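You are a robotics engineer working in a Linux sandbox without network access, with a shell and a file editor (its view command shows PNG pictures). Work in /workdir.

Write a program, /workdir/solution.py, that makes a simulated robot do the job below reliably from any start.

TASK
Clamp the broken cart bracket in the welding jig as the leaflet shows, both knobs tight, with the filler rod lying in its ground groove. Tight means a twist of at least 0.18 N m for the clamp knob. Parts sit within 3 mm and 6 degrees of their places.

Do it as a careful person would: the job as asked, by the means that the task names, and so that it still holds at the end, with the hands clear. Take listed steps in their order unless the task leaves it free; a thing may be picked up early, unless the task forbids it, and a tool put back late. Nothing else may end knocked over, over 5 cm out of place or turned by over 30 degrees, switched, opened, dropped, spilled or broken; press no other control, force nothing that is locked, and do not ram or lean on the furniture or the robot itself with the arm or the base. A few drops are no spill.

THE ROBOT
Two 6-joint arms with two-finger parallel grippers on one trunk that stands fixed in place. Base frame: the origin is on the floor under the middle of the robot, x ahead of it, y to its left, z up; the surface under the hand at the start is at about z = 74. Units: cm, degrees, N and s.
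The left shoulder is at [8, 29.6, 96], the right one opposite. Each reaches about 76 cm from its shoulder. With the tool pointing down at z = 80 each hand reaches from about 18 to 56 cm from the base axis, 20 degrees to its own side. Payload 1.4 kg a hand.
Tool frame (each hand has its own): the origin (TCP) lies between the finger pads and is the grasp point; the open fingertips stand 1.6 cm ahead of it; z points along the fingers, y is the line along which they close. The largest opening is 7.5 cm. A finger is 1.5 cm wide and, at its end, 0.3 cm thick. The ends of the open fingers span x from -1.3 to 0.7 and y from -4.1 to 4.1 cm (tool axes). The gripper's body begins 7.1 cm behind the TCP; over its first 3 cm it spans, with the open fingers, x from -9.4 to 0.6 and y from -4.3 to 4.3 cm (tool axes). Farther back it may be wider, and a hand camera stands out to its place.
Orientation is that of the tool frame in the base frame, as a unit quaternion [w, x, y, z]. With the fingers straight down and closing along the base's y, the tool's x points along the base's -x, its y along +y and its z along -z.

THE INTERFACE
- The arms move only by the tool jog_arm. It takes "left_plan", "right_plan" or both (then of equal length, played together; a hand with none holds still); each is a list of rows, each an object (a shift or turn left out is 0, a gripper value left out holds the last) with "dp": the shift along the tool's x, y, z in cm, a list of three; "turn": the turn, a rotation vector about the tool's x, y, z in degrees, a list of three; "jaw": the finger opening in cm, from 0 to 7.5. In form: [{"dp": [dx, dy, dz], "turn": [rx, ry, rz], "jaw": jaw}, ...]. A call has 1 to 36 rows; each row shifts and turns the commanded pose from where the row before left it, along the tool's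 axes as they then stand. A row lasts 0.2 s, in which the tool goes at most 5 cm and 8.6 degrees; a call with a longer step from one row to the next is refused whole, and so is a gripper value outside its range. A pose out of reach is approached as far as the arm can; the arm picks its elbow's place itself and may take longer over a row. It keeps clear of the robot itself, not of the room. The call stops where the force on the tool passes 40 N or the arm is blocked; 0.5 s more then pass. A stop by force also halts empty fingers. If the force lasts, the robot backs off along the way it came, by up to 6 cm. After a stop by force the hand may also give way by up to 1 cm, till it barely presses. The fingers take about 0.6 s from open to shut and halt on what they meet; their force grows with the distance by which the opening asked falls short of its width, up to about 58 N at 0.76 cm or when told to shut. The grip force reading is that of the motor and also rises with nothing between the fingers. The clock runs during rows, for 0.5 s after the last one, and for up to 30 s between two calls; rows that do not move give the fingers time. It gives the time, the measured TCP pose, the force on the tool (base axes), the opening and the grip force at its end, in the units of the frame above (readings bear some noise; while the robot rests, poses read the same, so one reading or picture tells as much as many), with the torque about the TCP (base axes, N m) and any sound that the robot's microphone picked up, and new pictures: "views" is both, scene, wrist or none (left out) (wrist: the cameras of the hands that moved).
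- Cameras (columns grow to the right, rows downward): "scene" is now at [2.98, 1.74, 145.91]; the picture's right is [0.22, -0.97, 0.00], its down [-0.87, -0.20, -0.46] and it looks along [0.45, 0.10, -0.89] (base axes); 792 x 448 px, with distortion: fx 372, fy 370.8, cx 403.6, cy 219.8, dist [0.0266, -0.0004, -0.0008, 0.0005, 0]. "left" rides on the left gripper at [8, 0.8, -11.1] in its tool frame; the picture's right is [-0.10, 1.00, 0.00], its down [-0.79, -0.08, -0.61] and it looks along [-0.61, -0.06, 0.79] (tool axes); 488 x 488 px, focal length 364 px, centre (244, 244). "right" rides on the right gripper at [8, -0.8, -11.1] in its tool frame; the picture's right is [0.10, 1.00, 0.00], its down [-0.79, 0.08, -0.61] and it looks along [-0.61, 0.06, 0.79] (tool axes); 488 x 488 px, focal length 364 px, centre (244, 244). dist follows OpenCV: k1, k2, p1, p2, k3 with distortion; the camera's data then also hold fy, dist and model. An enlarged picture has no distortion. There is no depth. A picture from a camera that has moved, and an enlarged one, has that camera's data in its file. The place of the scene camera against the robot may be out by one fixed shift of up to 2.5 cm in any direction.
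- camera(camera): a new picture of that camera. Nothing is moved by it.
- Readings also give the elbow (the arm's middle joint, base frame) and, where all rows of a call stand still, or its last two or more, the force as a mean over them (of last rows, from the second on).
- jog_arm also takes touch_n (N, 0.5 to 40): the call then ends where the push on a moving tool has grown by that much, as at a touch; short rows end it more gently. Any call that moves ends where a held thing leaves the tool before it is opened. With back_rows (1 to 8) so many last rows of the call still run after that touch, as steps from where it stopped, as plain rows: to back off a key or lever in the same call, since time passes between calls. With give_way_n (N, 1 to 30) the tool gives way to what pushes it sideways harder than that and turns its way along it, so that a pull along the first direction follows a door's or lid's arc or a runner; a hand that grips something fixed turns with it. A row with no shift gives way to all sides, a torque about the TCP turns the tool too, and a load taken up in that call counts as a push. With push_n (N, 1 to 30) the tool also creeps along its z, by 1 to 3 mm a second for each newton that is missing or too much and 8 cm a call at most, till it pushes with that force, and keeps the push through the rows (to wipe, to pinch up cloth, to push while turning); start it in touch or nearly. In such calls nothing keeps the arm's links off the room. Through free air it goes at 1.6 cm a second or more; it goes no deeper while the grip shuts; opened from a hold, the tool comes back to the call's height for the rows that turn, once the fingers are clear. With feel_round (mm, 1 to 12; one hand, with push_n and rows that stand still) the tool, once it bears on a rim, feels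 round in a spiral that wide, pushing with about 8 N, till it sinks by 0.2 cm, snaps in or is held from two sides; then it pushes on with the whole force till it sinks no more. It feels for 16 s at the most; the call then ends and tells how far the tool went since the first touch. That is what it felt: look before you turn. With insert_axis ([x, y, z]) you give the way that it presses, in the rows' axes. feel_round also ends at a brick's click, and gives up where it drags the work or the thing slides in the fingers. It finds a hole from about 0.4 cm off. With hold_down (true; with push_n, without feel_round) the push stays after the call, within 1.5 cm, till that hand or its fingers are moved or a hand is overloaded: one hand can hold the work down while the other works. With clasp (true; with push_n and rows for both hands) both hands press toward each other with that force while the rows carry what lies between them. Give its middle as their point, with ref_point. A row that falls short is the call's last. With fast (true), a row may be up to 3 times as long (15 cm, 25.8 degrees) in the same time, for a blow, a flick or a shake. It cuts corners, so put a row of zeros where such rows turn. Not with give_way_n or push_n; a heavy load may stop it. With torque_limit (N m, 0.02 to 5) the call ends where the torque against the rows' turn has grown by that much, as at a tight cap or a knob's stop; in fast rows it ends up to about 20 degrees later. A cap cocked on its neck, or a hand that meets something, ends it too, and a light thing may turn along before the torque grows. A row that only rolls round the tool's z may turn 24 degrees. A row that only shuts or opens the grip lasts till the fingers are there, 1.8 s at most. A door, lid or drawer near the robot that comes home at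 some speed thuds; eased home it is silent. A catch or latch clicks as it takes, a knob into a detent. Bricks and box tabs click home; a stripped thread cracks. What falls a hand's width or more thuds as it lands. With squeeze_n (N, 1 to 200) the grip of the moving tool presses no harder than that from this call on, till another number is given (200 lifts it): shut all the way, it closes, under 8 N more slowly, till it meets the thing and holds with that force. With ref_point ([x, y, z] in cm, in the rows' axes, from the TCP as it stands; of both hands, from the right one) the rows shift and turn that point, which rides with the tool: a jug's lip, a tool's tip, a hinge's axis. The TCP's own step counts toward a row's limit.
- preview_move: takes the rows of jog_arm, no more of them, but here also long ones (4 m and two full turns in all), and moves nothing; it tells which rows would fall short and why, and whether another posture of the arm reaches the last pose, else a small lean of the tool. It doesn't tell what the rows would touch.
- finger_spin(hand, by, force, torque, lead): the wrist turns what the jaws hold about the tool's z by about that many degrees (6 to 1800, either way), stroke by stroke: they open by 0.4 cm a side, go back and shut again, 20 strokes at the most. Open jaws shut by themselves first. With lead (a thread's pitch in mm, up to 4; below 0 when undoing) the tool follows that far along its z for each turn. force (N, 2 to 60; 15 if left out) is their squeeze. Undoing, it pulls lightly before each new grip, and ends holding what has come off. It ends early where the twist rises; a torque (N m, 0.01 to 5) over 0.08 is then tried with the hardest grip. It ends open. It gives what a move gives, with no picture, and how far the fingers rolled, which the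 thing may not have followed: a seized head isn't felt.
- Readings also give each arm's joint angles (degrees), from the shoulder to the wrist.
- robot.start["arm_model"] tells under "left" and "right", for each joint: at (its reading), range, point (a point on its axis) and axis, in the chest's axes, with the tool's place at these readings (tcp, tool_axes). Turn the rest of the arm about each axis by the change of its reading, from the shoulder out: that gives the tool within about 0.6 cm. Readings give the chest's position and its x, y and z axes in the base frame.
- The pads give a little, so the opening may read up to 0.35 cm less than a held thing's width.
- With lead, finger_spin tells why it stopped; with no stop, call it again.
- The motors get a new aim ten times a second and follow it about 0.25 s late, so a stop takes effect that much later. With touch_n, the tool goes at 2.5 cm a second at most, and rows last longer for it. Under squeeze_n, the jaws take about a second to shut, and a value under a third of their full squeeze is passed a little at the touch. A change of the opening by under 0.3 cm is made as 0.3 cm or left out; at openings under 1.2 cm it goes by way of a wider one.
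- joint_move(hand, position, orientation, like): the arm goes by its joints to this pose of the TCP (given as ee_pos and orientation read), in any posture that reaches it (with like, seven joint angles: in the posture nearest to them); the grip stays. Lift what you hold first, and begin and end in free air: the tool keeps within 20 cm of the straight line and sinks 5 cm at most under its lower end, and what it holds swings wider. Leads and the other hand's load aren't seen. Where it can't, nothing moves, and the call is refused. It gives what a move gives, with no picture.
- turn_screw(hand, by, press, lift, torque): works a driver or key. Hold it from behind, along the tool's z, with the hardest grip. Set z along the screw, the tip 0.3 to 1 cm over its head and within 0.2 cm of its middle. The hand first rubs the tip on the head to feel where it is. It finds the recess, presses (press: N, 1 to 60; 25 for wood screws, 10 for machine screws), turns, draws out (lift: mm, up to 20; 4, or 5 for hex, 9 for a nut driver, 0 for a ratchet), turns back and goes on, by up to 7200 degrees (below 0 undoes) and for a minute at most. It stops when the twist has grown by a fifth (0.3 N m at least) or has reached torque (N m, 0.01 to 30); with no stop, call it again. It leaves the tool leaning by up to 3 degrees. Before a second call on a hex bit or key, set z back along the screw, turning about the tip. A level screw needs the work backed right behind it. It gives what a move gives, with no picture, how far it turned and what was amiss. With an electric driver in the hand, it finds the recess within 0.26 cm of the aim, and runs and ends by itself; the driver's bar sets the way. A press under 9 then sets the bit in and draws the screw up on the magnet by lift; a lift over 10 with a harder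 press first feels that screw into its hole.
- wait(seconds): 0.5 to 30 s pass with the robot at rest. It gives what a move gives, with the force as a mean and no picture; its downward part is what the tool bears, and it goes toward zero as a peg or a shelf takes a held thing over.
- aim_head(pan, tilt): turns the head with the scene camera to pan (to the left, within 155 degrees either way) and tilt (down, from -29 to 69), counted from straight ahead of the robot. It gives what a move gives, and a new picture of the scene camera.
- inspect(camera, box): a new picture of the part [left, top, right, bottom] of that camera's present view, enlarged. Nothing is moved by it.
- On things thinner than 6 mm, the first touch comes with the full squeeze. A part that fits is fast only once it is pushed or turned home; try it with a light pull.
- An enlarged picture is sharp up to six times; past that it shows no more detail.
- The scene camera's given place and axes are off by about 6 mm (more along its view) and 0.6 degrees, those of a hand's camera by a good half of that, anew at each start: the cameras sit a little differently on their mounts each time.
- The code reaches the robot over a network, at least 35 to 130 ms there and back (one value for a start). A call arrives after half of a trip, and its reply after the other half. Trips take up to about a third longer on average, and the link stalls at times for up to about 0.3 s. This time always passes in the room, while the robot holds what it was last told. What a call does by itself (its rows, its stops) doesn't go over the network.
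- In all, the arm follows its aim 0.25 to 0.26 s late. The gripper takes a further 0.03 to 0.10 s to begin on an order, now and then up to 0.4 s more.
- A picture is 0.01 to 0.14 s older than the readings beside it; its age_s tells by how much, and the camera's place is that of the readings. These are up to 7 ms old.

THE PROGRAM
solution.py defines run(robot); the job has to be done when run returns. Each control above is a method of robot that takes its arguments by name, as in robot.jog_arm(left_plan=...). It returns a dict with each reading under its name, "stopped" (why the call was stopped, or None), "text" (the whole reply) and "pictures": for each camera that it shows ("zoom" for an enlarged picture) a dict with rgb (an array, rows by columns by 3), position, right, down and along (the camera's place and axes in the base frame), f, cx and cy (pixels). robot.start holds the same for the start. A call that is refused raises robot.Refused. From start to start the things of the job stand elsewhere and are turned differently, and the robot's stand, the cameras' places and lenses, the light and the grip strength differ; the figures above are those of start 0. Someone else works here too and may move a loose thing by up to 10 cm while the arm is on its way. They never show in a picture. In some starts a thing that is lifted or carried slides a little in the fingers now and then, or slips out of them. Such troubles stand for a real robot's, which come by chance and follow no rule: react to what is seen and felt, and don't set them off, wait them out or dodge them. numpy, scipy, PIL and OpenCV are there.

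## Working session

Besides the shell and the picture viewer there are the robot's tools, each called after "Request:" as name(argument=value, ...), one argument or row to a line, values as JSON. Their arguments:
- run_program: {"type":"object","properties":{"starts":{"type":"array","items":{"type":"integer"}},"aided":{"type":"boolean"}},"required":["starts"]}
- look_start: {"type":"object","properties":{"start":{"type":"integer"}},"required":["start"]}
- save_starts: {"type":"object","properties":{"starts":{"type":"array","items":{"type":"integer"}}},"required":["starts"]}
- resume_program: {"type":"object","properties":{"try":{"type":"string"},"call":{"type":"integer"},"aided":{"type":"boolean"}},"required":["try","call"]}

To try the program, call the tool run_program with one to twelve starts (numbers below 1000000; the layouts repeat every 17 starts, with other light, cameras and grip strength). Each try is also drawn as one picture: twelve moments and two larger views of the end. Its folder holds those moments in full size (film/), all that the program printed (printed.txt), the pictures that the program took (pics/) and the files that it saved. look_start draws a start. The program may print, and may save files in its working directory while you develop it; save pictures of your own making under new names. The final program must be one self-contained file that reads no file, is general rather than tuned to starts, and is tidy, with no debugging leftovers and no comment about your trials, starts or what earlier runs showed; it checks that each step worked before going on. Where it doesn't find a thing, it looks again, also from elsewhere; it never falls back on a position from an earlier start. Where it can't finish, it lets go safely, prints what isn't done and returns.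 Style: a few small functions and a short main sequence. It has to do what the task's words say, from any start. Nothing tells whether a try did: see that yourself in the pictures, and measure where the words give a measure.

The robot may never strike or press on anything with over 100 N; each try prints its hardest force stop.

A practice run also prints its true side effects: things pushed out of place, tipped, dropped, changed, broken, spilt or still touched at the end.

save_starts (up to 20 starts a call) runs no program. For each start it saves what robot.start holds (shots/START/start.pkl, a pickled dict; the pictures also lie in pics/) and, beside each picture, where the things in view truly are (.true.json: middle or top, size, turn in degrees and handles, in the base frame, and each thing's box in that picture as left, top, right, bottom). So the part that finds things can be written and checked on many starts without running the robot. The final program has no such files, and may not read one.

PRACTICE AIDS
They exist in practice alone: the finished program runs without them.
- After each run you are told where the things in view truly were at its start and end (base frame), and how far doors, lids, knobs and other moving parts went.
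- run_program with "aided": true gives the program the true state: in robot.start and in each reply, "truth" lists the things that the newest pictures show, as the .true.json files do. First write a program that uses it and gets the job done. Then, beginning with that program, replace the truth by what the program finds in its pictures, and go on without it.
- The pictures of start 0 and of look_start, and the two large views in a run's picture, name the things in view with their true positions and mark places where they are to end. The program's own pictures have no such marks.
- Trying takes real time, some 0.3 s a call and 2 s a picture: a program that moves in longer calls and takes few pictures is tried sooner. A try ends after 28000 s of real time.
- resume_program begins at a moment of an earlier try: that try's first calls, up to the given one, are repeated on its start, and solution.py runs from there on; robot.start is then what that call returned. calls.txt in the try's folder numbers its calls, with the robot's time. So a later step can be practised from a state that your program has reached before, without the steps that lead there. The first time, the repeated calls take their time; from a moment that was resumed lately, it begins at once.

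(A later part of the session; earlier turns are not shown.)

```bash
cd /workdir && cat src/a_* src/b_* src/c_*
```

```text
"""Sets up the broken cart bracket in the welding jig, in the order that the leaflet shows.

Lengths are in cm and angles in degrees. A pose is a 4 x 4 matrix; a motion is six numbers, a
rotation vector and a shift. Everything is measured by fitting edge models of the parts to pictures.
"""
import itertools

import cv2
import numpy as np
from scipy import ndimage
from scipy.spatial import ConvexHull
from scipy.spatial.transform import Rotation

TABLE = 74.0
SIDE = {"left": 1.0, "right": -1.0}
UP = np.array([0.0, 0.0, 1.0])
DOWN = np.diag([-1.0, 1.0, -1.0])


class Trouble(Exception):
    """A step that did not work."""


# ---------------------------------------------------------------- poses

def rot(vector):
    return cv2.Rodrigues(np.radians(np.asarray(vector, float)))[0]


def rotvec(R):
    return Rotation.from_matrix(R).as_rotvec(degrees=True)


def pose(place=(0, 0, 0), R=None):
    T = np.eye(4)
    T[:3, 3] = place
    if R is not None:
        T[:3, :3] = R
    return T


def flat(x=0.0, y=0.0, z=0.0, yaw=0.0):
    return pose((x, y, z), rot(yaw * UP))


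def inv(T):
    return pose(-T[:3, :3].T @ T[:3, 3], T[:3, :3].T)


def apply(T, points):
    return points @ T[:3, :3].T + T[:3, 3]


def moved(T, motion):
    return pose(T[:3, 3] + motion[3:], rot(motion[:3]) @ T[:3, :3])


def motion_between(A, B):
    return np.r_[rotvec(B[:3, :3] @ A[:3, :3].T), B[:3, 3] - A[:3, 3]]


def raised(T, height):
    return pose(height * UP) @ T


def heading(T):
    return np.degrees(np.arctan2(T[1, 0], T[0, 0]))


def norm(vectors):
    return np.linalg.norm(vectors, axis=-1)


def unit(vectors):
    return vectors / np.maximum(norm(vectors), 1e-9)[..., None]


def spread(turn, shift):
    """The covariance of a motion with these standard deviations."""
    return np.diag(np.r_[np.ones(3) * turn, np.ones(3) * shift] ** 2)


def tool(place, yaw=0.0, tilt=0.0, lean=0.0):
    """A tool pose: pointing down, leant sideways, tilted away from its camera, then turned."""
    return pose(place, rot([0, 0, yaw]) @ rot([0, -tilt, 0]) @ rot([lean, 0, 0]) @ DOWN)


def tool_numbers(T):
    """The place, yaw, tilt and lean of a tool pose."""
    angles = Rotation.from_matrix(T[:3, :3] @ DOWN).as_euler("ZYX", degrees=True)
    return np.r_[T[:3, 3], angles * [1, -1, 1]]
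# ---------------------------------------------------------------- shapes

def circle(radius, x=0.0, y=0.0, angles=np.arange(0, 360, 15.0)):
    return np.c_[x + radius * np.cos(np.radians(angles)), y + radius * np.sin(np.radians(angles))]


def oblong(x0, x1, y0, y1, corner=0.0):
    middles = [(x1 - corner, y1 - corner), (x0 + corner, y1 - corner),
               (x0 + corner, y0 + corner), (x1 - corner, y0 + corner)]
    arc = np.linspace(0, 90, 5 if corner else 1)
    return np.vstack([circle(corner, x, y, arc + 90 * i) for i, (x, y) in enumerate(middles)])


def level(outline, z):
    return np.c_[outline, np.full(len(outline), z)]


class Shape:
    """Points along the edges of a thing, and the convex solids that it is made of.

    A row of `edges` holds a place, the edge's direction, the normals of its two faces, whether it
    is a sharp crease, and the length that it stands for. A solid is its corners and its planes.
    """

    def __init__(self, edges=np.zeros((0, 14)), solids=()):
        self.edges, self.solids = edges, list(solids)

    def __add__(self, other):
        return Shape(np.vstack([self.edges, other.edges]), self.solids + other.solids)

    def at(self, T):
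        edges = self.edges.copy()
        edges[:, :12] = (edges[:, :12].reshape(-1, 3) @ T[:3, :3].T).reshape(-1, 12)
        edges[:, :3] += T[:3, 3]
        back = inv(T)
        return Shape(edges, [(apply(T, corners), planes @ back) for corners, planes in self.solids])

    def corners(self):
        return np.vstack([corners for corners, _ in self.solids])

    def middle(self):
        return (self.corners().min(0) + self.corners().max(0)) / 2

    def hides(self, points, eye, margin):
        """Which points lie behind the shape, grown by the margin, as seen from the eye."""
        hidden = np.zeros(len(points), bool)
        sight = unit(points - eye)
        for corners, planes in self.solids:
            middle = corners.mean(0)
            miss = (middle - eye) @ (middle - eye) - (sight @ (middle - eye)) ** 2
            near = np.flatnonzero(~hidden & (miss < (norm(corners - middle).max() + 0.3) ** 2))
            outside = points[near] @ planes[:, :3].T + planes[:, 3] - margin
            rate = (eye - points[near]) @ planes[:, :3].T + 1e-9
            crossing = -outside / rate
            hidden[near] = np.where(rate < 0, crossing, 0).max(1) < np.where(rate > 0, crossing, 1).min(1)
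        return hidden


def edge(a, b, face, other_face, crease=True, spacing=0.15):
    length = norm(b - a)
    count = int(length / spacing) + 1
    places = a + np.outer((np.arange(count) + 0.5) / count, b - a)
    return np.c_[places, np.tile(np.r_[unit(b - a), face, other_face, crease, length / count], (count, 1))]


def skin(*rings, foot=True):
    """The edges of a surface through closed rings, from the lowest to the highest."""
    bands = [unit(np.cross(np.roll(a, -1, 0) - a, b - a)) for a, b in zip(rings, rings[1:])]
    count = len(rings[0])
    faces = [np.tile(-UP, (count, 1)), *bands, np.tile(UP, (count, 1))]
    rows = []
    for (k, ring), i in itertools.product(enumerate(rings), range(count)):
        face, above, beside = faces[k][i], faces[k + 1][i], faces[k][i - 1]
        if k or foot:
            rows.append(edge(ring[i], ring[(i + 1) % count], face, above, face @ above < 0.8))
        if k:
            rows.append(edge(rings[k - 1][i], ring[i], face, beside, face @ beside < 0.7))
    return Shape(np.vstack(rows))


def solid(*rings):
    corners = np.vstack(rings)
    return Shape(solids=[(corners, np.unique(ConvexHull(corners).equations.round(4), axis=0))])


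def convex(*rings, foot=True):
    return skin(*rings, foot=foot) + solid(*rings)


def prism(outline, bottom, top, foot=True):
    return convex(level(outline, bottom), level(outline, top), foot=foot)


def rim(outline, z):
    """The edge of a hole in a level face."""
    ring = level(outline, z)
    return Shape(np.vstack([edge(a, b, UP, UP) for a, b in zip(ring, np.roll(ring, -1, 0))]))
# ---------------------------------------------------------------- the jig and its parts

PLATE, BOSS = 1.65, 2.34                      # heights of the jig's plate and of its bosses
PIN_X, PIN_Y = -1.15, 8.6
STUD_X, DOWEL_X, POST_Y = 2.07, 4.7, 4.245
STUD_TOP, DOWEL_TOP = 6.23, 5.95


def post(radius, tip_radius, taper, x, y, bottom, top):
    return convex(level(circle(radius, x, y), bottom), level(circle(radius, x, y), top - taper),
                  level(circle(tip_radius, x, y), top), foot=False)


def jig_shape():
    shape = prism(oblong(-6.7, 6.7, -13.62, 13.62, 0.6), 0, PLATE) + rim(oblong(-4.3, 1.95, -1.7, 1.7), PLATE)
    for s in (1, -1):
        shape += prism(circle(1.525, PIN_X, s * PIN_Y), PLATE, BOSS, foot=False)
        shape += rim(circle(0.66, PIN_X, s * PIN_Y), BOSS)
        shape += post(0.39, 0.3, 0.1, STUD_X, s * POST_Y, PLATE, STUD_TOP)
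        shape += post(0.3, 0.15, 0.25, DOWEL_X, s * POST_Y, PLATE, DOWEL_TOP)
    return shape


def half_shape(head):
    """Half of the bracket: a head around the origin, and a bevelled shank along -y."""
    def rings(outline):
        return [level(np.vstack([outline, [-1.47, -length], [1.47, -length]]), z)
                for length, z in ((8.55, 0), (8.55, 1.585), (8.13, 2))]

    return (skin(*rings(head)) + rim(circle(0.66), 2) + solid(level(head, 0), level(head, 2))
            + solid(*rings([[1.47, 0], [-1.47, 0]])))


def knob_shape():
    angles = np.arange(0, 360, 9.0)
    star = circle(1, angles=angles) * (1.637 + 0.193 * np.cos(np.radians(5 * angles)))[:, None]
    shape = skin(level(star, 1.15), level(star, 2.07), level(0.872 * star, 2.3)) + prism(circle(0.88), 0, 1.15)
    for k in range(5):
        lobe = np.vstack([star[np.arange(8 * k - 4, 8 * k + 5)], [0, 0]])
        shape += solid(level(lobe, 1.15), level(lobe, 2.07), level(0.872 * lobe, 2.3))
    return shape


def rest_shape():
    shape = prism(oblong(-3.4, 3.4, -1.5, 1.5), 0, 0.3)
    for x in (-2.22, 2.22):
        shape += prism(oblong(x - 0.4, x + 0.4, -1.5, 1.5), 0.3, 1.4, foot=False)
        for y in (-0.5, 0.5):
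            shape += prism(oblong(x - 0.4, x + 0.4, y - 0.15, y + 0.15), 1.4, 1.7, foot=False)
    return shape


def finger_shape(s):
    rings = [level(oblong(-0.706 - 0.728 * (1.644 - z), front, *sorted([s * 0.03, s * (0.03 + thick)])), z)
             for z, front, thick in ((-5, 0.6, 2.35), (-1.127, 0.614, 0.714), (1.644, 0.554, 0.265))]
    shape = skin(*rings, foot=False) + solid(*rings[:2]) + solid(*rings[1:])
    shape.edges[:, 12] = 0
    return shape


SQUARE = oblong(-2.41, 2.41, -2.03, 2.42, 0.43)
SHAPES = {
    "jig": jig_shape(),
    "block": prism(oblong(-3, 3, -1.6, 1.6), 0, 2),
    "pin": convex(*[level(circle(r), z) for r, z in ((0.45, 0), (0.6, 0.15), (0.6, 5.25), (0.45, 5.4))]),
    "heel": prism(oblong(-0.79, 0.79, -6, 6, 0.2), 0, 2.8)
            + rim(circle(0.36, 0, POST_Y), 2.8) + rim(circle(0.36, 0, -POST_Y), 2.8),
    "round": half_shape(circle(2.25, angles=np.linspace(-49.2, 229.2, 32))),
    "square": half_shape(np.vstack([[1.47, -2.03], SQUARE[15:], SQUARE[:15], [-1.47, -2.03]])),
    "strap": prism(oblong(-4.24, 3.52, -1.08, 1.08, 0.385), 0, 1)
             + rim(circle(0.47), 1) + rim(circle(0.37, DOWEL_X - STUD_X), 1),
    "knob": knob_shape(),
    "rod": prism(circle(0.25), -3.5, 3.5).at(pose((0, 0, 0.25), rot([0, 90, 0]))),
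    "pin block": prism(oblong(-2, 2, -4.2, 4.2), 0, 2.3),
    "rod rest": rest_shape(),
}
PERIOD = {"block": 180, "pin": 15, "heel": 180, "knob": 72, "rod": 180, "pin block": 180, "rod rest": 180}
COLOUR = {"block": "copper", "heel": "blue", "strap": "red"}
HOLDERS = {"pin block": ("pin", [flat(0, 2.2, 0.5), flat(0, -2.2, 0.5)]), "rod rest": ("rod", [flat(z=1.4)])}
# Where the fingertips take a part, the headings of the tool there, the width between them, and a cost.
GRIPS = {
    "block": [((0, 0, 1.1), (0, 180), 3.2, 0), ((0, 0, 1.1), (90, 270), 6, 1.5)],
    "pin": [((0, 0, 3.2), range(0, 360, 15), 1.2, 0)],
    "heel": [((0, y, 1.2), (90, 270), 1.58, abs(y) / 3) for y in (0, -2, 2)],
    "round": [((0, 0, 0.4), (90, 270), 4.5, 0), ((0, 0, 0.4), (72, 108, 252, 288), 4.5, 0.5)],
    "square": [((0, -0.8, 0.4), (90, 270), 4.82, 0)],
    "strap": [((0, 0, 0.2), (0, 180), 2.16, 0)],
    "knob": [((0, 0, 1.0), range(-90, 270, 36), 3.3, 0)],
    "rod": [((0, 0, 0.05), (0, 180), 0.5, 0)],
}
# The leaflet's steps: a part, its pose in the jig, and the height at which it first meets the jig.
STEPS = [
    ("block", flat(-1.17, 0, 0.34), PLATE),
    ("pin", flat(PIN_X, -PIN_Y, 0.4), BOSS),
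    ("pin", flat(PIN_X, PIN_Y, 0.4), BOSS),
    ("heel", flat(DOWEL_X, 0, PLATE), DOWEL_TOP),
    ("round", flat(PIN_X, PIN_Y, BOSS), 5.8),
    ("square", flat(PIN_X, -PIN_Y, BOSS, 180), 5.8),
    ("strap", flat(STUD_X, POST_Y, 4.42), STUD_TOP),
    ("strap", flat(STUD_X, -POST_Y, 4.42), STUD_TOP),
    ("knob", flat(STUD_X, POST_Y, 5.45), STUD_TOP),
    ("knob", flat(STUD_X, -POST_Y, 5.45), STUD_TOP),
    ("rod", flat(PIN_X, 0, 3.97), 4.34),
]
RELEASE = {"block": 0.35, "knob": 0.65, "rod": 0.45}    # how far over its place the hand stops lowering a part
STROKE, PITCH = 72, 0.125                               # a knob's turn from lobe to lobe, and its thread
FINGERS = {s: finger_shape(s) for s in (1, -1)}
PALM = (solid(level(oblong(-5.6, 0.6, -4.3, 4.3), -5), level(oblong(-9.4, 0.6, -4.3, 4.3), -7.1),
              level(oblong(-9.4, 0.6, -5, 5), -12))
        + solid(level(circle(3.6, -4.4), -12), level(circle(3.6, -4.4), -20)))
CAMERA_BOX = solid(level(oblong(1, 10.5, -2.8, 2.8), -13.5), level(oblong(6, 10.5, -2.8, 2.8), -9))


def fingers(opening):
    return FINGERS[1].at(pose((0, opening / 2, 0))) + FINGERS[-1].at(pose((0, -opening / 2, 0)))
```

```bash
cd /workdir && cat src/d_* src/e_*
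```

```text
# ---------------------------------------------------------------- pictures

BORDER = 150


class View:
    """A picture, the pose of its camera, and the shape of what is known to stand in the way."""

    def __init__(self, picture, camera=None):
        self.image = cv2.GaussianBlur(picture["rgb"].astype(np.float32), (0, 0), 0.7)
        self.gain = 150 / max(float(np.percentile(self.image, 95)), 30)
        self.image *= self.gain
        self.size = np.array(self.image.shape[1::-1])
        self.focal, self.centre = picture["f"], np.array([picture["cx"], picture["cy"]]) - 0.5
        self.camera = camera_pose(picture) if camera is None else camera
        self.screen = Shape()
        self.maps = []

    def pixels(self, points):
        ahead = apply(inv(self.camera), points)
        return self.centre + self.focal * ahead[..., :2] / np.maximum(ahead[..., 2:], 1e-3)

    def ground(self, pixel, z):
        """The point at height z that a pixel shows."""
        ray = self.camera[:3, :3] @ np.r_[(pixel - self.centre) / self.focal, 1]
        return self.camera[:3, 3] + ray * (z - self.camera[2, 3]) / ray[2]

    def colours(self, pixels):
        pixels = pixels.astype(np.float32)
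        return cv2.remap(self.image, pixels[..., 0], pixels[..., 1], cv2.INTER_LINEAR, borderMode=cv2.BORDER_REPLICATE)

    def inside(self, pixels, border=3):
        return ((pixels > border) & (pixels < self.size - 1 - border)).all(-1)

    def scale(self, point):
        """Pixels to the cm at this point."""
        return self.focal / norm(point - self.camera[:3, 3])

    def visible(self, shape, others=Shape()):
        """The rows of the shape's edges that show in the picture."""
        edges, eye = shape.edges, self.camera[:3, 3]
        sight = eye - edges[:, :3]
        first, second = (sight * edges[:, 6:9]).sum(1) > 0, (sight * edges[:, 9:12]).sum(1) > 0
        edges = edges[((first ^ second) | (first & (edges[:, 12] > 0))) & self.inside(self.pixels(edges[:, :3]))]
        for screen, margin in ((shape, -0.03), (others, -0.03), (self.screen, 0.1)):
            edges = edges[~screen.hides(edges[:, :3], eye, margin)]
        return edges

    def trace(self, edges, T=np.eye(4)):
        """The places, pixels, picture normals and weights of edge rows at pose T."""
        points = apply(T, edges[:, :3])
        pixels = self.pixels(points)
        along = 100 * (self.pixels(points + 0.01 * edges[:, 3:6] @ T[:3, :3].T) - pixels)
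        return points, pixels, unit(along) @ [[0, 1], [-1, 0]], np.minimum(norm(along) * edges[:, 13] / 3, 1)

    def find_edges(self, pixels, normals, reach):
        """How many pixels along each normal the picture's edge lies, and how clear it is (0 to 1)."""
        steps = np.arange(-int(reach) - 3, int(reach) + 4)
        lines = pixels[:, None] + steps[:, None] * normals[:, None]
        sideways = (normals @ [[0, -1], [1, 0]])[:, None]
        profile = sum(self.colours(lines + s * sideways) for s in (-1.5, 0, 1.5)) / 3
        slope = norm(profile[:, 2:] - profile[:, :-2]) / np.sqrt(3)
        before, here, after = slope[:, :-2], slope[:, 1:-1], slope[:, 2:]
        peaks = np.where((here >= before) & (here > after), here, 0)
        best = np.arange(len(pixels)), (peaks * np.exp(-1.4 * (steps[2:-2] / reach) ** 2)).argmax(1)
        between = (after - before)[best] / np.maximum(2 * (2 * here - before - after)[best], 1e-3)
        return steps[2:-2][best[1]] + np.clip(between, -0.5, 0.5), peaks[best] ** 2 / (peaks[best] ** 2 + 64)

    def edge_maps(self):
        """How much each pixel looks like an edge, for eight directions, with a border around the picture."""
        if not self.maps:
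            image = cv2.GaussianBlur(self.image, (0, 0), 0.8)
            dx, dy = cv2.Sobel(image, -1, 1, 0) / 4, cv2.Sobel(image, -1, 0, 1) / 4
            slopes = [norm(dx * c + dy * s) for c, s in circle(1, angles=np.arange(8) * 22.5).astype(np.float32)]
            clear = [np.maximum(slopes[k] - slopes[k - 4], 0) ** 2 for k in range(8)]
            self.maps = [np.pad(cv2.GaussianBlur(m / (m + 150), (0, 0), 1.5), BORDER, constant_values=0.1) for m in clear]
        return self.maps

    def best_shift(self, edges, reach):
        """The shift in pixels that lays the most of these edge rows on edges of the picture, and its score."""
        _, pixels, normals, weights = self.trace(edges[::1 + len(edges) // 250])
        maps, reach = self.edge_maps(), min(reach, BORDER)
        directions = np.round(np.arctan2(normals[:, 1], normals[:, 0]) * 8 / np.pi).astype(int) % 8
        corners, total = pixels.round().astype(int) + BORDER - reach, np.zeros((2 * reach + 1,) * 2, np.float32)
        for (u, v), direction, weight in zip(corners.tolist(), directions.tolist(), weights.tolist()):
            total += weight * maps[direction][v:v + 2 * reach + 1, u:u + 2 * reach + 1]
        _, score, _, place = cv2.minMaxLoc(total)
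        return np.array(place) - reach, score / (weights.sum() + 1)


def camera_pose(picture):
    axes = np.array([picture["right"], picture["down"], picture["along"]]).T
    return pose(picture["position"], Rotation.from_matrix(axes).as_matrix())


def fit(shape, expected, views, covariance, reach=0.4, others=Shape(), start=None):
    """Lay the shape's edges on those of the pictures, near a pose that is known with that covariance.

    Gives the pose, the share of the edges that agree, and the information that the pictures hold.
    """
    T, prior = expected if start is None else start, np.linalg.inv(covariance)
    for step, narrowing in enumerate((1, 1, 0.7, 0.5, 0.35, 0.25, 0.15, 0.1, 0.1)):
        if step in (0, 3):
            seen = [Shape(view.visible(shape.at(T), others)).at(inv(T)).edges for view in views]
        information, pull, agreeing, total = np.zeros((6, 6)), prior @ motion_between(T, expected), 0, 5
        for view, edges in zip(views, seen):
            if len(edges):
                points, pixels, normals, weights = view.trace(edges, T)
                span = max(2.5, reach * narrowing * view.scale(points.mean(0)))
                offsets, clear = view.find_edges(pixels, normals, span)
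                rates = 100 * ((view.pixels(points[:, None] + 0.01 * np.eye(3)) - pixels[:, None]) * normals[:, None]).sum(2)
                slopes = np.c_[np.radians(np.cross(points - T[:3, 3], rates)), rates]
                trust = weights * clear / (1 + (2 * offsets / span) ** 2) ** 2
                information += slopes.T @ (slopes * trust[:, None])
                pull += slopes.T @ (trust * offsets)
                agreeing, total = agreeing + weights @ (clear * (abs(offsets) < 1.5)), total + weights.sum()
        T = moved(T, np.linalg.solve(information + prior, pull))
    return T, agreeing / total, information


def sweep(shape, expected, view, covariance, distance, turns=(0,), others=Shape()):
    """Like fit, for a shape that may be that far off across the picture, and turned in it."""
    place, sight = expected[:3, 3], unit(expected[:3, 3] - view.camera[:3, 3])
    depth, results = apply(inv(view.camera), place)[2], []
    for turn in turns:
        T = moved(expected, np.r_[turn * sight, 0, 0, 0])
        edges = view.visible(shape.at(T), others)
        if len(edges):
            shift, _ = view.best_shift(edges, int(distance * view.scale(place)))
            T = pose(view.camera[:3, :2] @ shift * depth / view.focal) @ T
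        results.append(fit(shape, expected, [view], covariance, 0.3 + distance / 10, others, T))
    return max(results, key=lambda result: result[1])


def search(shape, period, view, place, reach, others=Shape()):
    """The likeliest poses, at any heading, of a shape that lies within reach of a place on the table."""
    middle, scale = shape.middle(), view.scale(np.r_[place, TABLE])
    step = np.degrees(5 / (scale * norm(shape.corners() - middle)[..., None].max()))
    pixel = view.pixels(np.r_[place, TABLE])
    found = []
    for yaw in np.linspace(0, period, int(period / step) + 1, endpoint=False):
        def showing_at(pixel):
            return flat(*view.ground(pixel, TABLE + middle[2]), yaw) @ pose(-middle)

        edges = view.visible(shape.at(showing_at(pixel)))
        if len(edges) > 10:
            shift, score = view.best_shift(edges, int(reach * scale))
            found.append((score, showing_at(pixel + shift)))
    return sorted(found, key=lambda item: -item[0])


def enlarge(robot, camera, whole, point, width):
    """A new picture of what lies within this width around a point, out of a camera's whole view."""
    size = whole.size * np.clip(width * whole.scale(point) / whole.size[1], 1 / 6, 1)
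    corner = np.clip(whole.pixels(point) - size / 2, 0, whole.size - size)
    box = [int(round(n)) for n in (*corner, *(corner + size))]
    return robot.inspect(camera=camera, box=box)["pictures"]["zoom"]
# ---------------------------------------------------------------- the table as the head sees it

CELL = 0.25
CORNER = np.array([0.0, -66.0])
CELLS = np.stack(np.mgrid[CORNER[0]:92:CELL, CORNER[1]:66:CELL], -1)
TINTS = {"wood": (0, 0), "red": (0.62, -0.2), "copper": (0.32, -0.28), "blue": (-0.57, 0.68),
         "grey": (-0.16, 0.31), "green": (-0.85, -0.3)}
ON_TABLE = spread([0.01, 0.01, 4], [0.5, 0.5, 0.02])


def cells_under(points):
    mask = np.zeros(CELLS.shape[:2], np.uint8)
    hull = cv2.convexHull(((points[:, 1::-1] - CORNER[::-1]) * 16 / CELL).round().astype(np.int32))
    return cv2.fillConvexPoly(mask, hull, 1, shift=4) > 0


def grown(mask, distance):
    return cv2.distanceTransform((~mask).astype(np.uint8), cv2.DIST_L2, 3) * CELL <= distance


class Overview:
    """Pictures of the whole table, and the colour of each of its cells."""

    def __init__(self, views):
        self.views, self.eye = views, views[0].camera[:3, 3]
        points = np.dstack([CELLS, np.full(CELLS.shape[:2], TABLE)])
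        rgb = np.zeros(points.shape, np.float32)
        for view in views:
            pixels = view.pixels(points)
            rgb = np.where(view.inside(pixels, 1)[..., None], view.colours(pixels) / view.gain, rgb)
        logs = np.log(cv2.GaussianBlur(rgb, (0, 0), 0.6) + 4)
        tint = logs[..., ::2] - logs[..., 1:2]
        middle = (abs(CELLS - (44, 0)) < (14, 40)).all(-1)
        tint -= np.median(tint[middle], 0)
        nearest = norm(tint[..., None, :] - np.array(list(TINTS.values()))).argmin(-1)
        self.masks = {name: nearest == k for k, name in enumerate(TINTS)}
        plain = ((norm(cv2.GaussianBlur(tint, (0, 0), 1)) < 0.13)
                 & (ndimage.gaussian_gradient_magnitude(logs[..., 1], 2) < 0.035))
        patches, _ = ndimage.label(~grown(~plain, 0.3))
        bright = logs[..., 1] > np.median(logs[middle, 1]) - 0.25
        table = np.bincount(patches[bright], minlength=patches.max() + 1) * CELL ** 2 > 60
        self.bare = grown(table[patches] & (patches > 0), 0.8)

    def covered_by(self, shape):
        """The cells that the shape hides from the head."""
        def cast(points):
            return self.eye + (points - self.eye) * (TABLE - self.eye[2]) / (points[:, 2:] - self.eye[2])

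        return np.any([cells_under(cast(corners)) for corners, _ in shape.solids], axis=0)

    def view_of(self, point):
        return min(self.views, key=lambda view: abs(view.pixels(point) / view.size - 0.5).max())

    def spots(self, mask, size):
        """The middles of the patches of a mask that are about this wide."""
        def share(cells, width):
            return cv2.GaussianBlur(cells.astype(np.float32), (0, 0), width / CELL, borderType=cv2.BORDER_REPLICATE)

        density = share(mask, size / 2) - share(mask, 2 * size)
        peaks = (density == ndimage.maximum_filter(density, int(2 * size / CELL))) & (density > 0.1)
        return CELLS[peaks & (share(self.bare, 2 * size) > 0.35)]

    def find(self, kind, taken):
        """The pose of a thing of this kind that lies on the table outside the taken cells, or None."""
        shape, colour = SHAPES[kind], ~self.bare if kind in HOLDERS else self.masks[COLOUR.get(kind, "grey")]
        best = (0.55, None)
        for spot in self.spots(colour & ~grown(taken, 0.4), 2):
            view = self.view_of(np.r_[spot, TABLE])
            for _, T in search(shape, PERIOD.get(kind, 360), view, spot, 3.2)[:2]:
                T, score, _ = fit(shape, T, self.views, ON_TABLE)
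                cells = self.covered_by(shape.at(T))
                if score > best[0] and taken[cells].mean() < 0.3 and colour[cells].mean() > 0.4:
                    best = (score, T)
        DBG('   found', kind, best[0], None if best[1] is None else (best[1][:2, 3], round(heading(best[1]))))
        return best[1]

    def clutter(self, known):
        """A safe height for every cell, for what stands there besides the known things."""
        unknown = ~self.bare & ~grown(known, 1.3)
        unknown = grown(~grown(~unknown, 0.6), 0.8)
        wide = grown(~grown(~unknown, 7), 10) & unknown
        heights = TABLE + np.where(wide, 40.0, np.where(unknown, 6.0, 0.0))
        front = (self.bare[:, abs(CELLS[0, :, 1]) < 30].mean(1) > 0.3).argmax() + int(1.5 / CELL)
        heights[:front] = TABLE + 40 * wide[front + int(4 / CELL)] * (abs(CELLS[0, :, 1]) > 40)
        return heights
```

```bash
cd /workdir && cat src/f_* src/g_*
```

```text
# ---------------------------------------------------------------- the arms

UPPER_ARM, FOREARM = 26.4, 25.22
ERROR_SPREAD = np.r_[1.5, 1.2, 1.2, 4, 1.5, 1.5, 0.15, 0.25, 0.3, 0.3, 0.5, 0.5, 0.1, 2, 2, 1, 0.1, 0.1, 0.1]


def posture(side, T):
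    """For tool poses: the joints' places and axes, and how many cm (or 5 degrees) are left to a limit."""
    x, z = T[..., :3, 0], T[..., :3, 2]
    base = np.broadcast_to([6.0, 30.0 * side, 96.0], x.shape)
    hand = T[..., :3, 3] - 16.63 * z - 4.4 * x
    out = unit((hand - base) * [1, 1, 0])
    across = np.cross(UP, out)
    link = unit(z - across * (z * across).sum(-1, keepdims=True))
    swivel = np.cross(across, link)
    shoulder, wrist = base + 2 * out, hand - 7.4 * link
    span, line = norm(wrist - shoulder)[..., None], unit(wrist - shoulder)
    along = np.minimum((UPPER_ARM ** 2 - FOREARM ** 2 + span ** 2) / (2 * span), UPPER_ARM)
    elbow = shoulder + along * line + np.sqrt(np.maximum(UPPER_ARM ** 2 - along ** 2, 0)) * np.cross(line, across)

    def angle(a, b, axis):
        return np.degrees(np.arctan2((np.cross(a, b) * axis).sum(-1), (a * b).sum(-1)))

    spare = np.min([UPPER_ARM + FOREARM - span[..., 0],
                    (88 - abs(angle(wrist - elbow, link, across) - 13.76)) / 5,
                    (88 - abs(angle(link, z, swivel))) / 5,
                    (118 - abs(angle(swivel, x, z))) / 5], axis=0)
    places = np.stack([base, shoulder, elbow, wrist, hand, hand], -2)
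    return places, np.stack([0 * x + UP, across, across, across, swivel, z], -2), spare


class Arm:
    """One arm. Its readings are off by errors that it learns from pictures; `pose` is the corrected one."""

    def __init__(self, robot, name):
        self.robot, self.name, self.side = robot, name, SIDE[name]
        self.base = np.array([6.0, 30.0 * self.side, 96.0])
        self.mount = camera_pose({"position": [8.05, 0.78 * self.side, -11.05],
                                  "right": [-0.0975 * self.side, 0.9952, 0],
                                  "down": [-0.787, -0.0771 * self.side, -0.612],
                                  "along": [-0.609, -0.0597 * self.side, 0.7908]})
        self.lens = robot.camera(camera=name)["pictures"][name]
        self.errors, self.sightings = np.zeros(len(ERROR_SPREAD)), []
        self.note(robot.start)
        self.aim, self.load = self.read, None

    def note(self, reply):
        w, x, y, z = reply[self.name + "_orientation"]
        self.read = pose(reply[self.name + "_ee_pos"], Rotation.from_quat([x, y, z, w]).as_matrix())
        self.opening = reply[self.name + "_width"]
        self.force = np.array(reply[self.name + "_wrist_force"])
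        self.moment = np.array(reply[self.name + "_moment"])
        return reply

    @property
    def pose(self):
        return self.truly(self.read)[0]

    def truly(self, read, point=np.zeros(3)):
        """The true pose for a read one, and how a point that rides with the tool moves with each error.

        The errors are an offset of each joint, the sag of the middle joints, a motion of the base
        and a shift of the tool.
        """
        offsets, sag, base, shift = np.split(self.errors, [6, 10, 16])
        places, axes, _ = posture(self.side, read)
        loads = (np.cross(apply(read, np.array([-3.0, 0, -9])) - places, -UP) * axes).sum(1)[1:5] / 10
        error = pose(places[0] + base[3:], rot(base[:3])) @ pose(-places[0])
        for place, axis, turn in zip(places, axes, offsets + np.r_[0, sag * loads, 0]):
            error = error @ pose(place, rot(turn * axis)) @ pose(-place)
        places, axes = np.vstack([places, places[[0, 0, 0]]]), np.vstack([axes, np.eye(3)])
        turns = np.c_[axes, np.radians(np.cross(axes, point - places))]
        shifts = np.c_[np.zeros((6, 3)), np.vstack([np.eye(3), read[:3, :3].T])]
        return error @ read @ pose(shift), np.vstack([turns[:6], turns[1:5] * loads[:, None], turns[6:], shifts]).T

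    def reading_for(self, target):
        read = target
        for _ in range(3):
            read = read @ inv(self.truly(read)[0]) @ target
        return read

    def spare(self, targets):
        """About how much reach is left at each of these true poses."""
        reads = np.array(targets)
        for _ in range(2):
            places, axes, _ = posture(self.side, reads)
            reads = pose(-self.errors[13:16]) @ np.array(targets)
            for k in range(6):
                R = Rotation.from_rotvec(-self.errors[k] * axes[:, k], degrees=True).as_matrix()
                reads[:, :3, 3] -= places[:, k]
                reads[:, :3] = R @ reads[:, :3]
                reads[:, :3, 3] += places[:, k]
        return posture(self.side, reads)[2]

    def learn(self, seen, known, information):
        """Take into account that a thing at a known pose showed at another."""
        weight = np.linalg.inv(np.linalg.inv(information / 10 + 0.01 * np.eye(6)) + spread(0.15, 0.08))
        self.sightings.append((self.read, inv(self.pose) @ seen, known, weight))
        for _ in range(3 if len(self.sightings) < 6 else 1):
            curvature, pull = np.diag(ERROR_SPREAD ** -2), -self.errors / ERROR_SPREAD ** 2
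            for read, relative, known, weight in self.sightings:
                true, slopes = self.truly(read, known[:3, 3])
                curvature = curvature + slopes.T @ weight @ slopes
                pull = pull + slopes.T @ weight @ motion_between(true @ relative, known)
            self.errors = self.errors + np.linalg.solve(curvature, pull)

    def look(self, point=None, width=None):
        """A picture from the hand: the whole of it, or a part this wide around a point."""
        camera = self.pose @ self.mount
        if point is None:
            picture = self.robot.camera(camera=self.name)["pictures"][self.name]
        else:
            picture = enlarge(self.robot, self.name, View(self.lens, camera), point, width)
        view = View(picture, camera)
        view.screen = (fingers(self.opening) + PALM).at(self.pose)
        return view

    def reaches(self, aims):
        """Whether the arm can go through these read poses."""
        rows = rows_through([self.read, *aims[:-1:1 + len(aims) // 30], aims[-1]])
        return "short" not in self.robot.preview_move(**{self.name + "_plan": rows})["text"]

    def follow(self, aims, rest=1, jaw=None, **options):
        """Lead the arm's aim through these read poses, a row each, and let it rest for some rows."""
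        aims = [self.aim, *aims] + [(aims or [self.aim])[-1]] * rest
        rows = rows_through(aims)
        if jaw is not None:
            rows[0]["jaw"] = float(np.clip(jaw, 0, 7.5))
        for first in range(0, len(rows), 36):
            reply = self.note(self.robot.jog_arm(**{self.name + "_plan": rows[first:first + 36]}, **options))
            if self.load and ("left the tool" in (reply["stopped"] or "") or self.opening < self.load.width / 2):
                DBG('   DROP', self.load.kind, self.opening, tool_numbers(self.pose))
                self.load.pose, self.load, self.aim = None, None, self.read
                raise Trouble("a part slipped out of the fingers")
            if reply["stopped"] or "out of reach" in reply["text"]:
                DBG('   short', [l for l in reply["text"].split(chr(10)) if 'row' in l], motion_between(self.read, aims[-1]))
                self.aim = self.read
                return False
        self.aim = aims[-1]
        return True

    def way(self, targets, pace=1.0):
        """The aims that lead through these true poses; where they are out of reach, they bend toward the shoulder."""
        ends = [self.read] + [self.reading_for(T) for T in targets]
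        aims = [aim for A, B in zip(ends, ends[1:]) for aim in path_between(A, B, pace)]
        for aim in aims[:-1]:
            inward = 0.2 * unit((self.base - aim[:3, 3]) * [1, 1, 0])
            while posture(self.side, aim)[2] < min(0.6, posture(self.side, pose(inward) @ aim)[2]):
                aim[:3, 3] += inward
        return aims

    def move(self, *targets, pace=1.0, **options):
        self.aim = self.read
        return self.follow(self.way(targets, pace), **options)

    def nudge(self, target, origin=None, pace=0.3, **options):
        """Move the aim by as much as lies between two true poses; the first is the hand's if left out."""
        start = self.read if origin is None else self.reading_for(origin)
        end = moved(self.aim, motion_between(start, self.reading_for(target)))
        return self.follow(path_between(self.aim, end, pace), **options)

    def grip(self, opening, **options):
        self.load = None
        self.follow([], jaw=opening, **options)


def rows_through(poses):
    steps = [inv(A) @ B for A, B in zip(poses, poses[1:])]
    return [{"dp": step[:3, 3].tolist(), "turn": rotvec(step[:3, :3]).tolist()} for step in steps]


def path_between(A, B, pace=1.0):
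    """Tool poses from A to B that keep a held thing level, a row apart."""
    a, b = tool_numbers(A), tool_numbers(B)
    count = int(max(norm((b - a)[:3]) / 3.2, norm((b - a)[3:]) / 5.5) / pace) + 1
    shares = np.linspace(0, 1, count + 1)[1:]
    shares -= np.sin(2 * np.pi * shares) / 20
    return [tool(n[:3], *n[3:]) for n in a + shares[:, None] * (b - a)]
# ---------------------------------------------------------------- the bench

class Thing:
    """A part or a holder. Its pose is None while it is lost; `seat` is the holder and the slot that it is in.

    In a hand, `hold` is its pose in the tool's frame and `width` the opening of the fingers.
    """

    def __init__(self, kind, seat=None):
        self.kind, self.shape, self.seat = kind, SHAPES[kind], seat
        self.pose, self.placed, self.hold, self.width = None, False, None, None


class Bench:
    """The robot and what it knows of the jig, the parts and the table."""

    def __init__(self, robot):
        self.robot = robot
        self.arms = [Arm(robot, name) for name in SIDE]
        self.jig, self.head, self.head_error = None, None, np.eye(4)
        self.bare, self.clutter = None, None
        self.things = [Thing(kind) for kind in ("block", "heel", "strap", "strap", "round", "square", "knob", "knob")]
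        for kind, (content, slots) in HOLDERS.items():
            holder = Thing(kind)
            self.things += [holder] + [Thing(content, (holder, slot)) for slot in slots]

    def other(self, arm):
        return self.arms[arm is self.arms[0]]

    def park(self, arm):
        arm.move(tool((22, 32 * arm.side, 107), -25 * arm.side, 36), rest=4)

    def look(self, point, width):
        """A picture from the head of what lies within this width around a point."""
        picture = enlarge(self.robot, "scene", self.head, np.asarray(point, float), width)
        return View(picture, self.head_error @ camera_pose(picture))

    def overview(self):
        corners = self.head.pixels(np.array([[x, y, TABLE] for x in (16, 84) for y in (-56, 56)]))
        low, high = np.maximum(corners.min(0), 0), np.minimum(corners.max(0), self.head.size)
        views = []
        for tile in itertools.product((0, 0.47), repeat=2):
            corner = low + tile * (high - low)
            box = [int(n) for n in (*corner, *(corner + 0.53 * (high - low)))]
            picture = self.robot.inspect(camera="scene", box=box)["pictures"]["zoom"]
            views.append(View(picture, self.head_error @ camera_pose(picture)))
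        return Overview(views)

    def find_jig(self):
        """Find the jig, and put the head camera's pose right by it."""
        for pan, tilt in ((0, 58), (8, 54), (-8, 62)):
            self.head = View(self.robot.aim_head(pan=pan, tilt=tilt)["pictures"]["scene"])
            overview, shape = self.overview(), SHAPES["jig"]
            guesses = [T for spot in overview.spots(overview.masks["grey"], 8)
                       for _, T in search(shape, 360, self.head, spot, 6)[:2]]
            fits = [fit(shape, T, overview.views, spread([0.5, 0.5, 4], [1, 1, 1.5]), 0.8) for T in guesses]
            seen, score, _ = max(fits, key=lambda result: result[1], default=(None, 0, None))
            if score > 0.55:
                seen, _, _ = fit(shape, seen, [self.look(seen[:3, 3] + 2 * UP, 19)], spread(0.5, 1))
                self.jig = flat(*seen[:2, 3], TABLE, heading(seen))
                self.head_error = self.jig @ inv(seen)
                self.head.camera = self.head_error @ self.head.camera
                return
        raise Trouble("the jig was not found")

    def survey(self):
        """Find the loose things, where they were or else anywhere on the table, and what else stands there."""
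        overview = self.overview()
        taken = overview.covered_by(self.fixture().at(self.jig))
        loose = [thing for thing in self.things if not thing.placed and not thing.seat]
        for thing in loose:
            if thing.pose is not None:
                T, score, _ = fit(thing.shape, thing.pose, overview.views, ON_TABLE)
                thing.pose = T if score > 0.55 else None
        for thing in sorted(loose, key=lambda thing: thing.pose is None):
            if thing.pose is None:
                thing.pose = overview.find(thing.kind, taken)
            for content in self.contents(thing):
                content.pose = None if thing.pose is None else thing.pose @ content.seat[1]
            if thing.pose is not None:
                taken |= overview.covered_by(self.filled(thing).at(thing.pose))
        self.bare, self.clutter = overview.bare, overview.clutter(taken)

    def contents(self, holder):
        return [thing for thing in self.things if thing.seat and thing.seat[0] is holder]

    def filled(self, holder):
        return sum((thing.shape.at(thing.seat[1]) for thing in self.contents(holder)), holder.shape)

    def heights(self, without=None):
        """How high everything but this thing stands in each cell."""
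        heights = self.clutter.copy()
        shapes = [t.shape.at(t.pose) for t in self.things if t is not without and t.pose is not None]
        for corners, _ in sum(shapes, SHAPES["jig"].at(self.jig)).solids:
            cells = cells_under(corners)
            heights[cells] = np.maximum(heights[cells], corners[:, 2].max())
        return heights

    def fixture(self, without=None):
        """The jig with the parts that are in it, in its own frame."""
        return sum((t.shape.at(inv(self.jig) @ t.pose) for t in self.things if t.placed and t is not without),
                   SHAPES["jig"])


def calibrate_camera(arm):
    """Find where the hand's camera sits from the fingers in its pictures."""
    covariance = spread(0.25, 0.35)
    for opening in (6.5, 4, 1.5):
        arm.grip(opening)
        view = arm.look()
        view.screen, view.size[1] = Shape(), 320
        seen, score, information = sweep(fingers(arm.opening), arm.pose, view, covariance, 0.8)
        DBG('mount', arm.name, opening, arm.opening, score, (inv(seen) @ view.camera)[:3, 3], view=view, shapes=[fingers(arm.opening).at(seen)])
        if score > 0.3:
            arm.mount = inv(seen) @ view.camera
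            covariance = np.linalg.inv(np.linalg.inv(covariance) + information / 10)


def sight_jig(bench, arm, view, distance, turns=(0,)):
    seen, score, information = sweep(bench.fixture(), bench.jig, view, spread(3, 3), distance, turns)
    DBG('jig', arm.name, score, motion_between(bench.jig, seen), view=view, shapes=[bench.fixture().at(seen)])
    if score > 0.4:
        arm.learn(seen, bench.jig, information)
    return score > 0.4


def calibrate(bench, arm):
    """Learn the arm's errors by looking at the jig from several sides."""
    middle = bench.jig[:3, 3] + 3 * UP
    sight_jig(bench, arm, arm.look(middle, 55), 10, (-6, -3, 0, 3, 6))
    for k, (yaw, tilt, distance) in enumerate(((35, 20, 36), (5, 20, 28), (80, 20, 26), (30, 35, 25))):
        T = tool((0, 0, 0), -yaw * arm.side, tilt)
        arm.move(pose(middle - apply(T @ arm.mount, distance * unit(np.array([0, -0.25, 1])))) @ T, rest=8)
        if k == 0:
            calibrate_camera(arm)
            arm.grip(7.5)
        sight_jig(bench, arm, arm.look(), 4, (-3, 0, 3))
```

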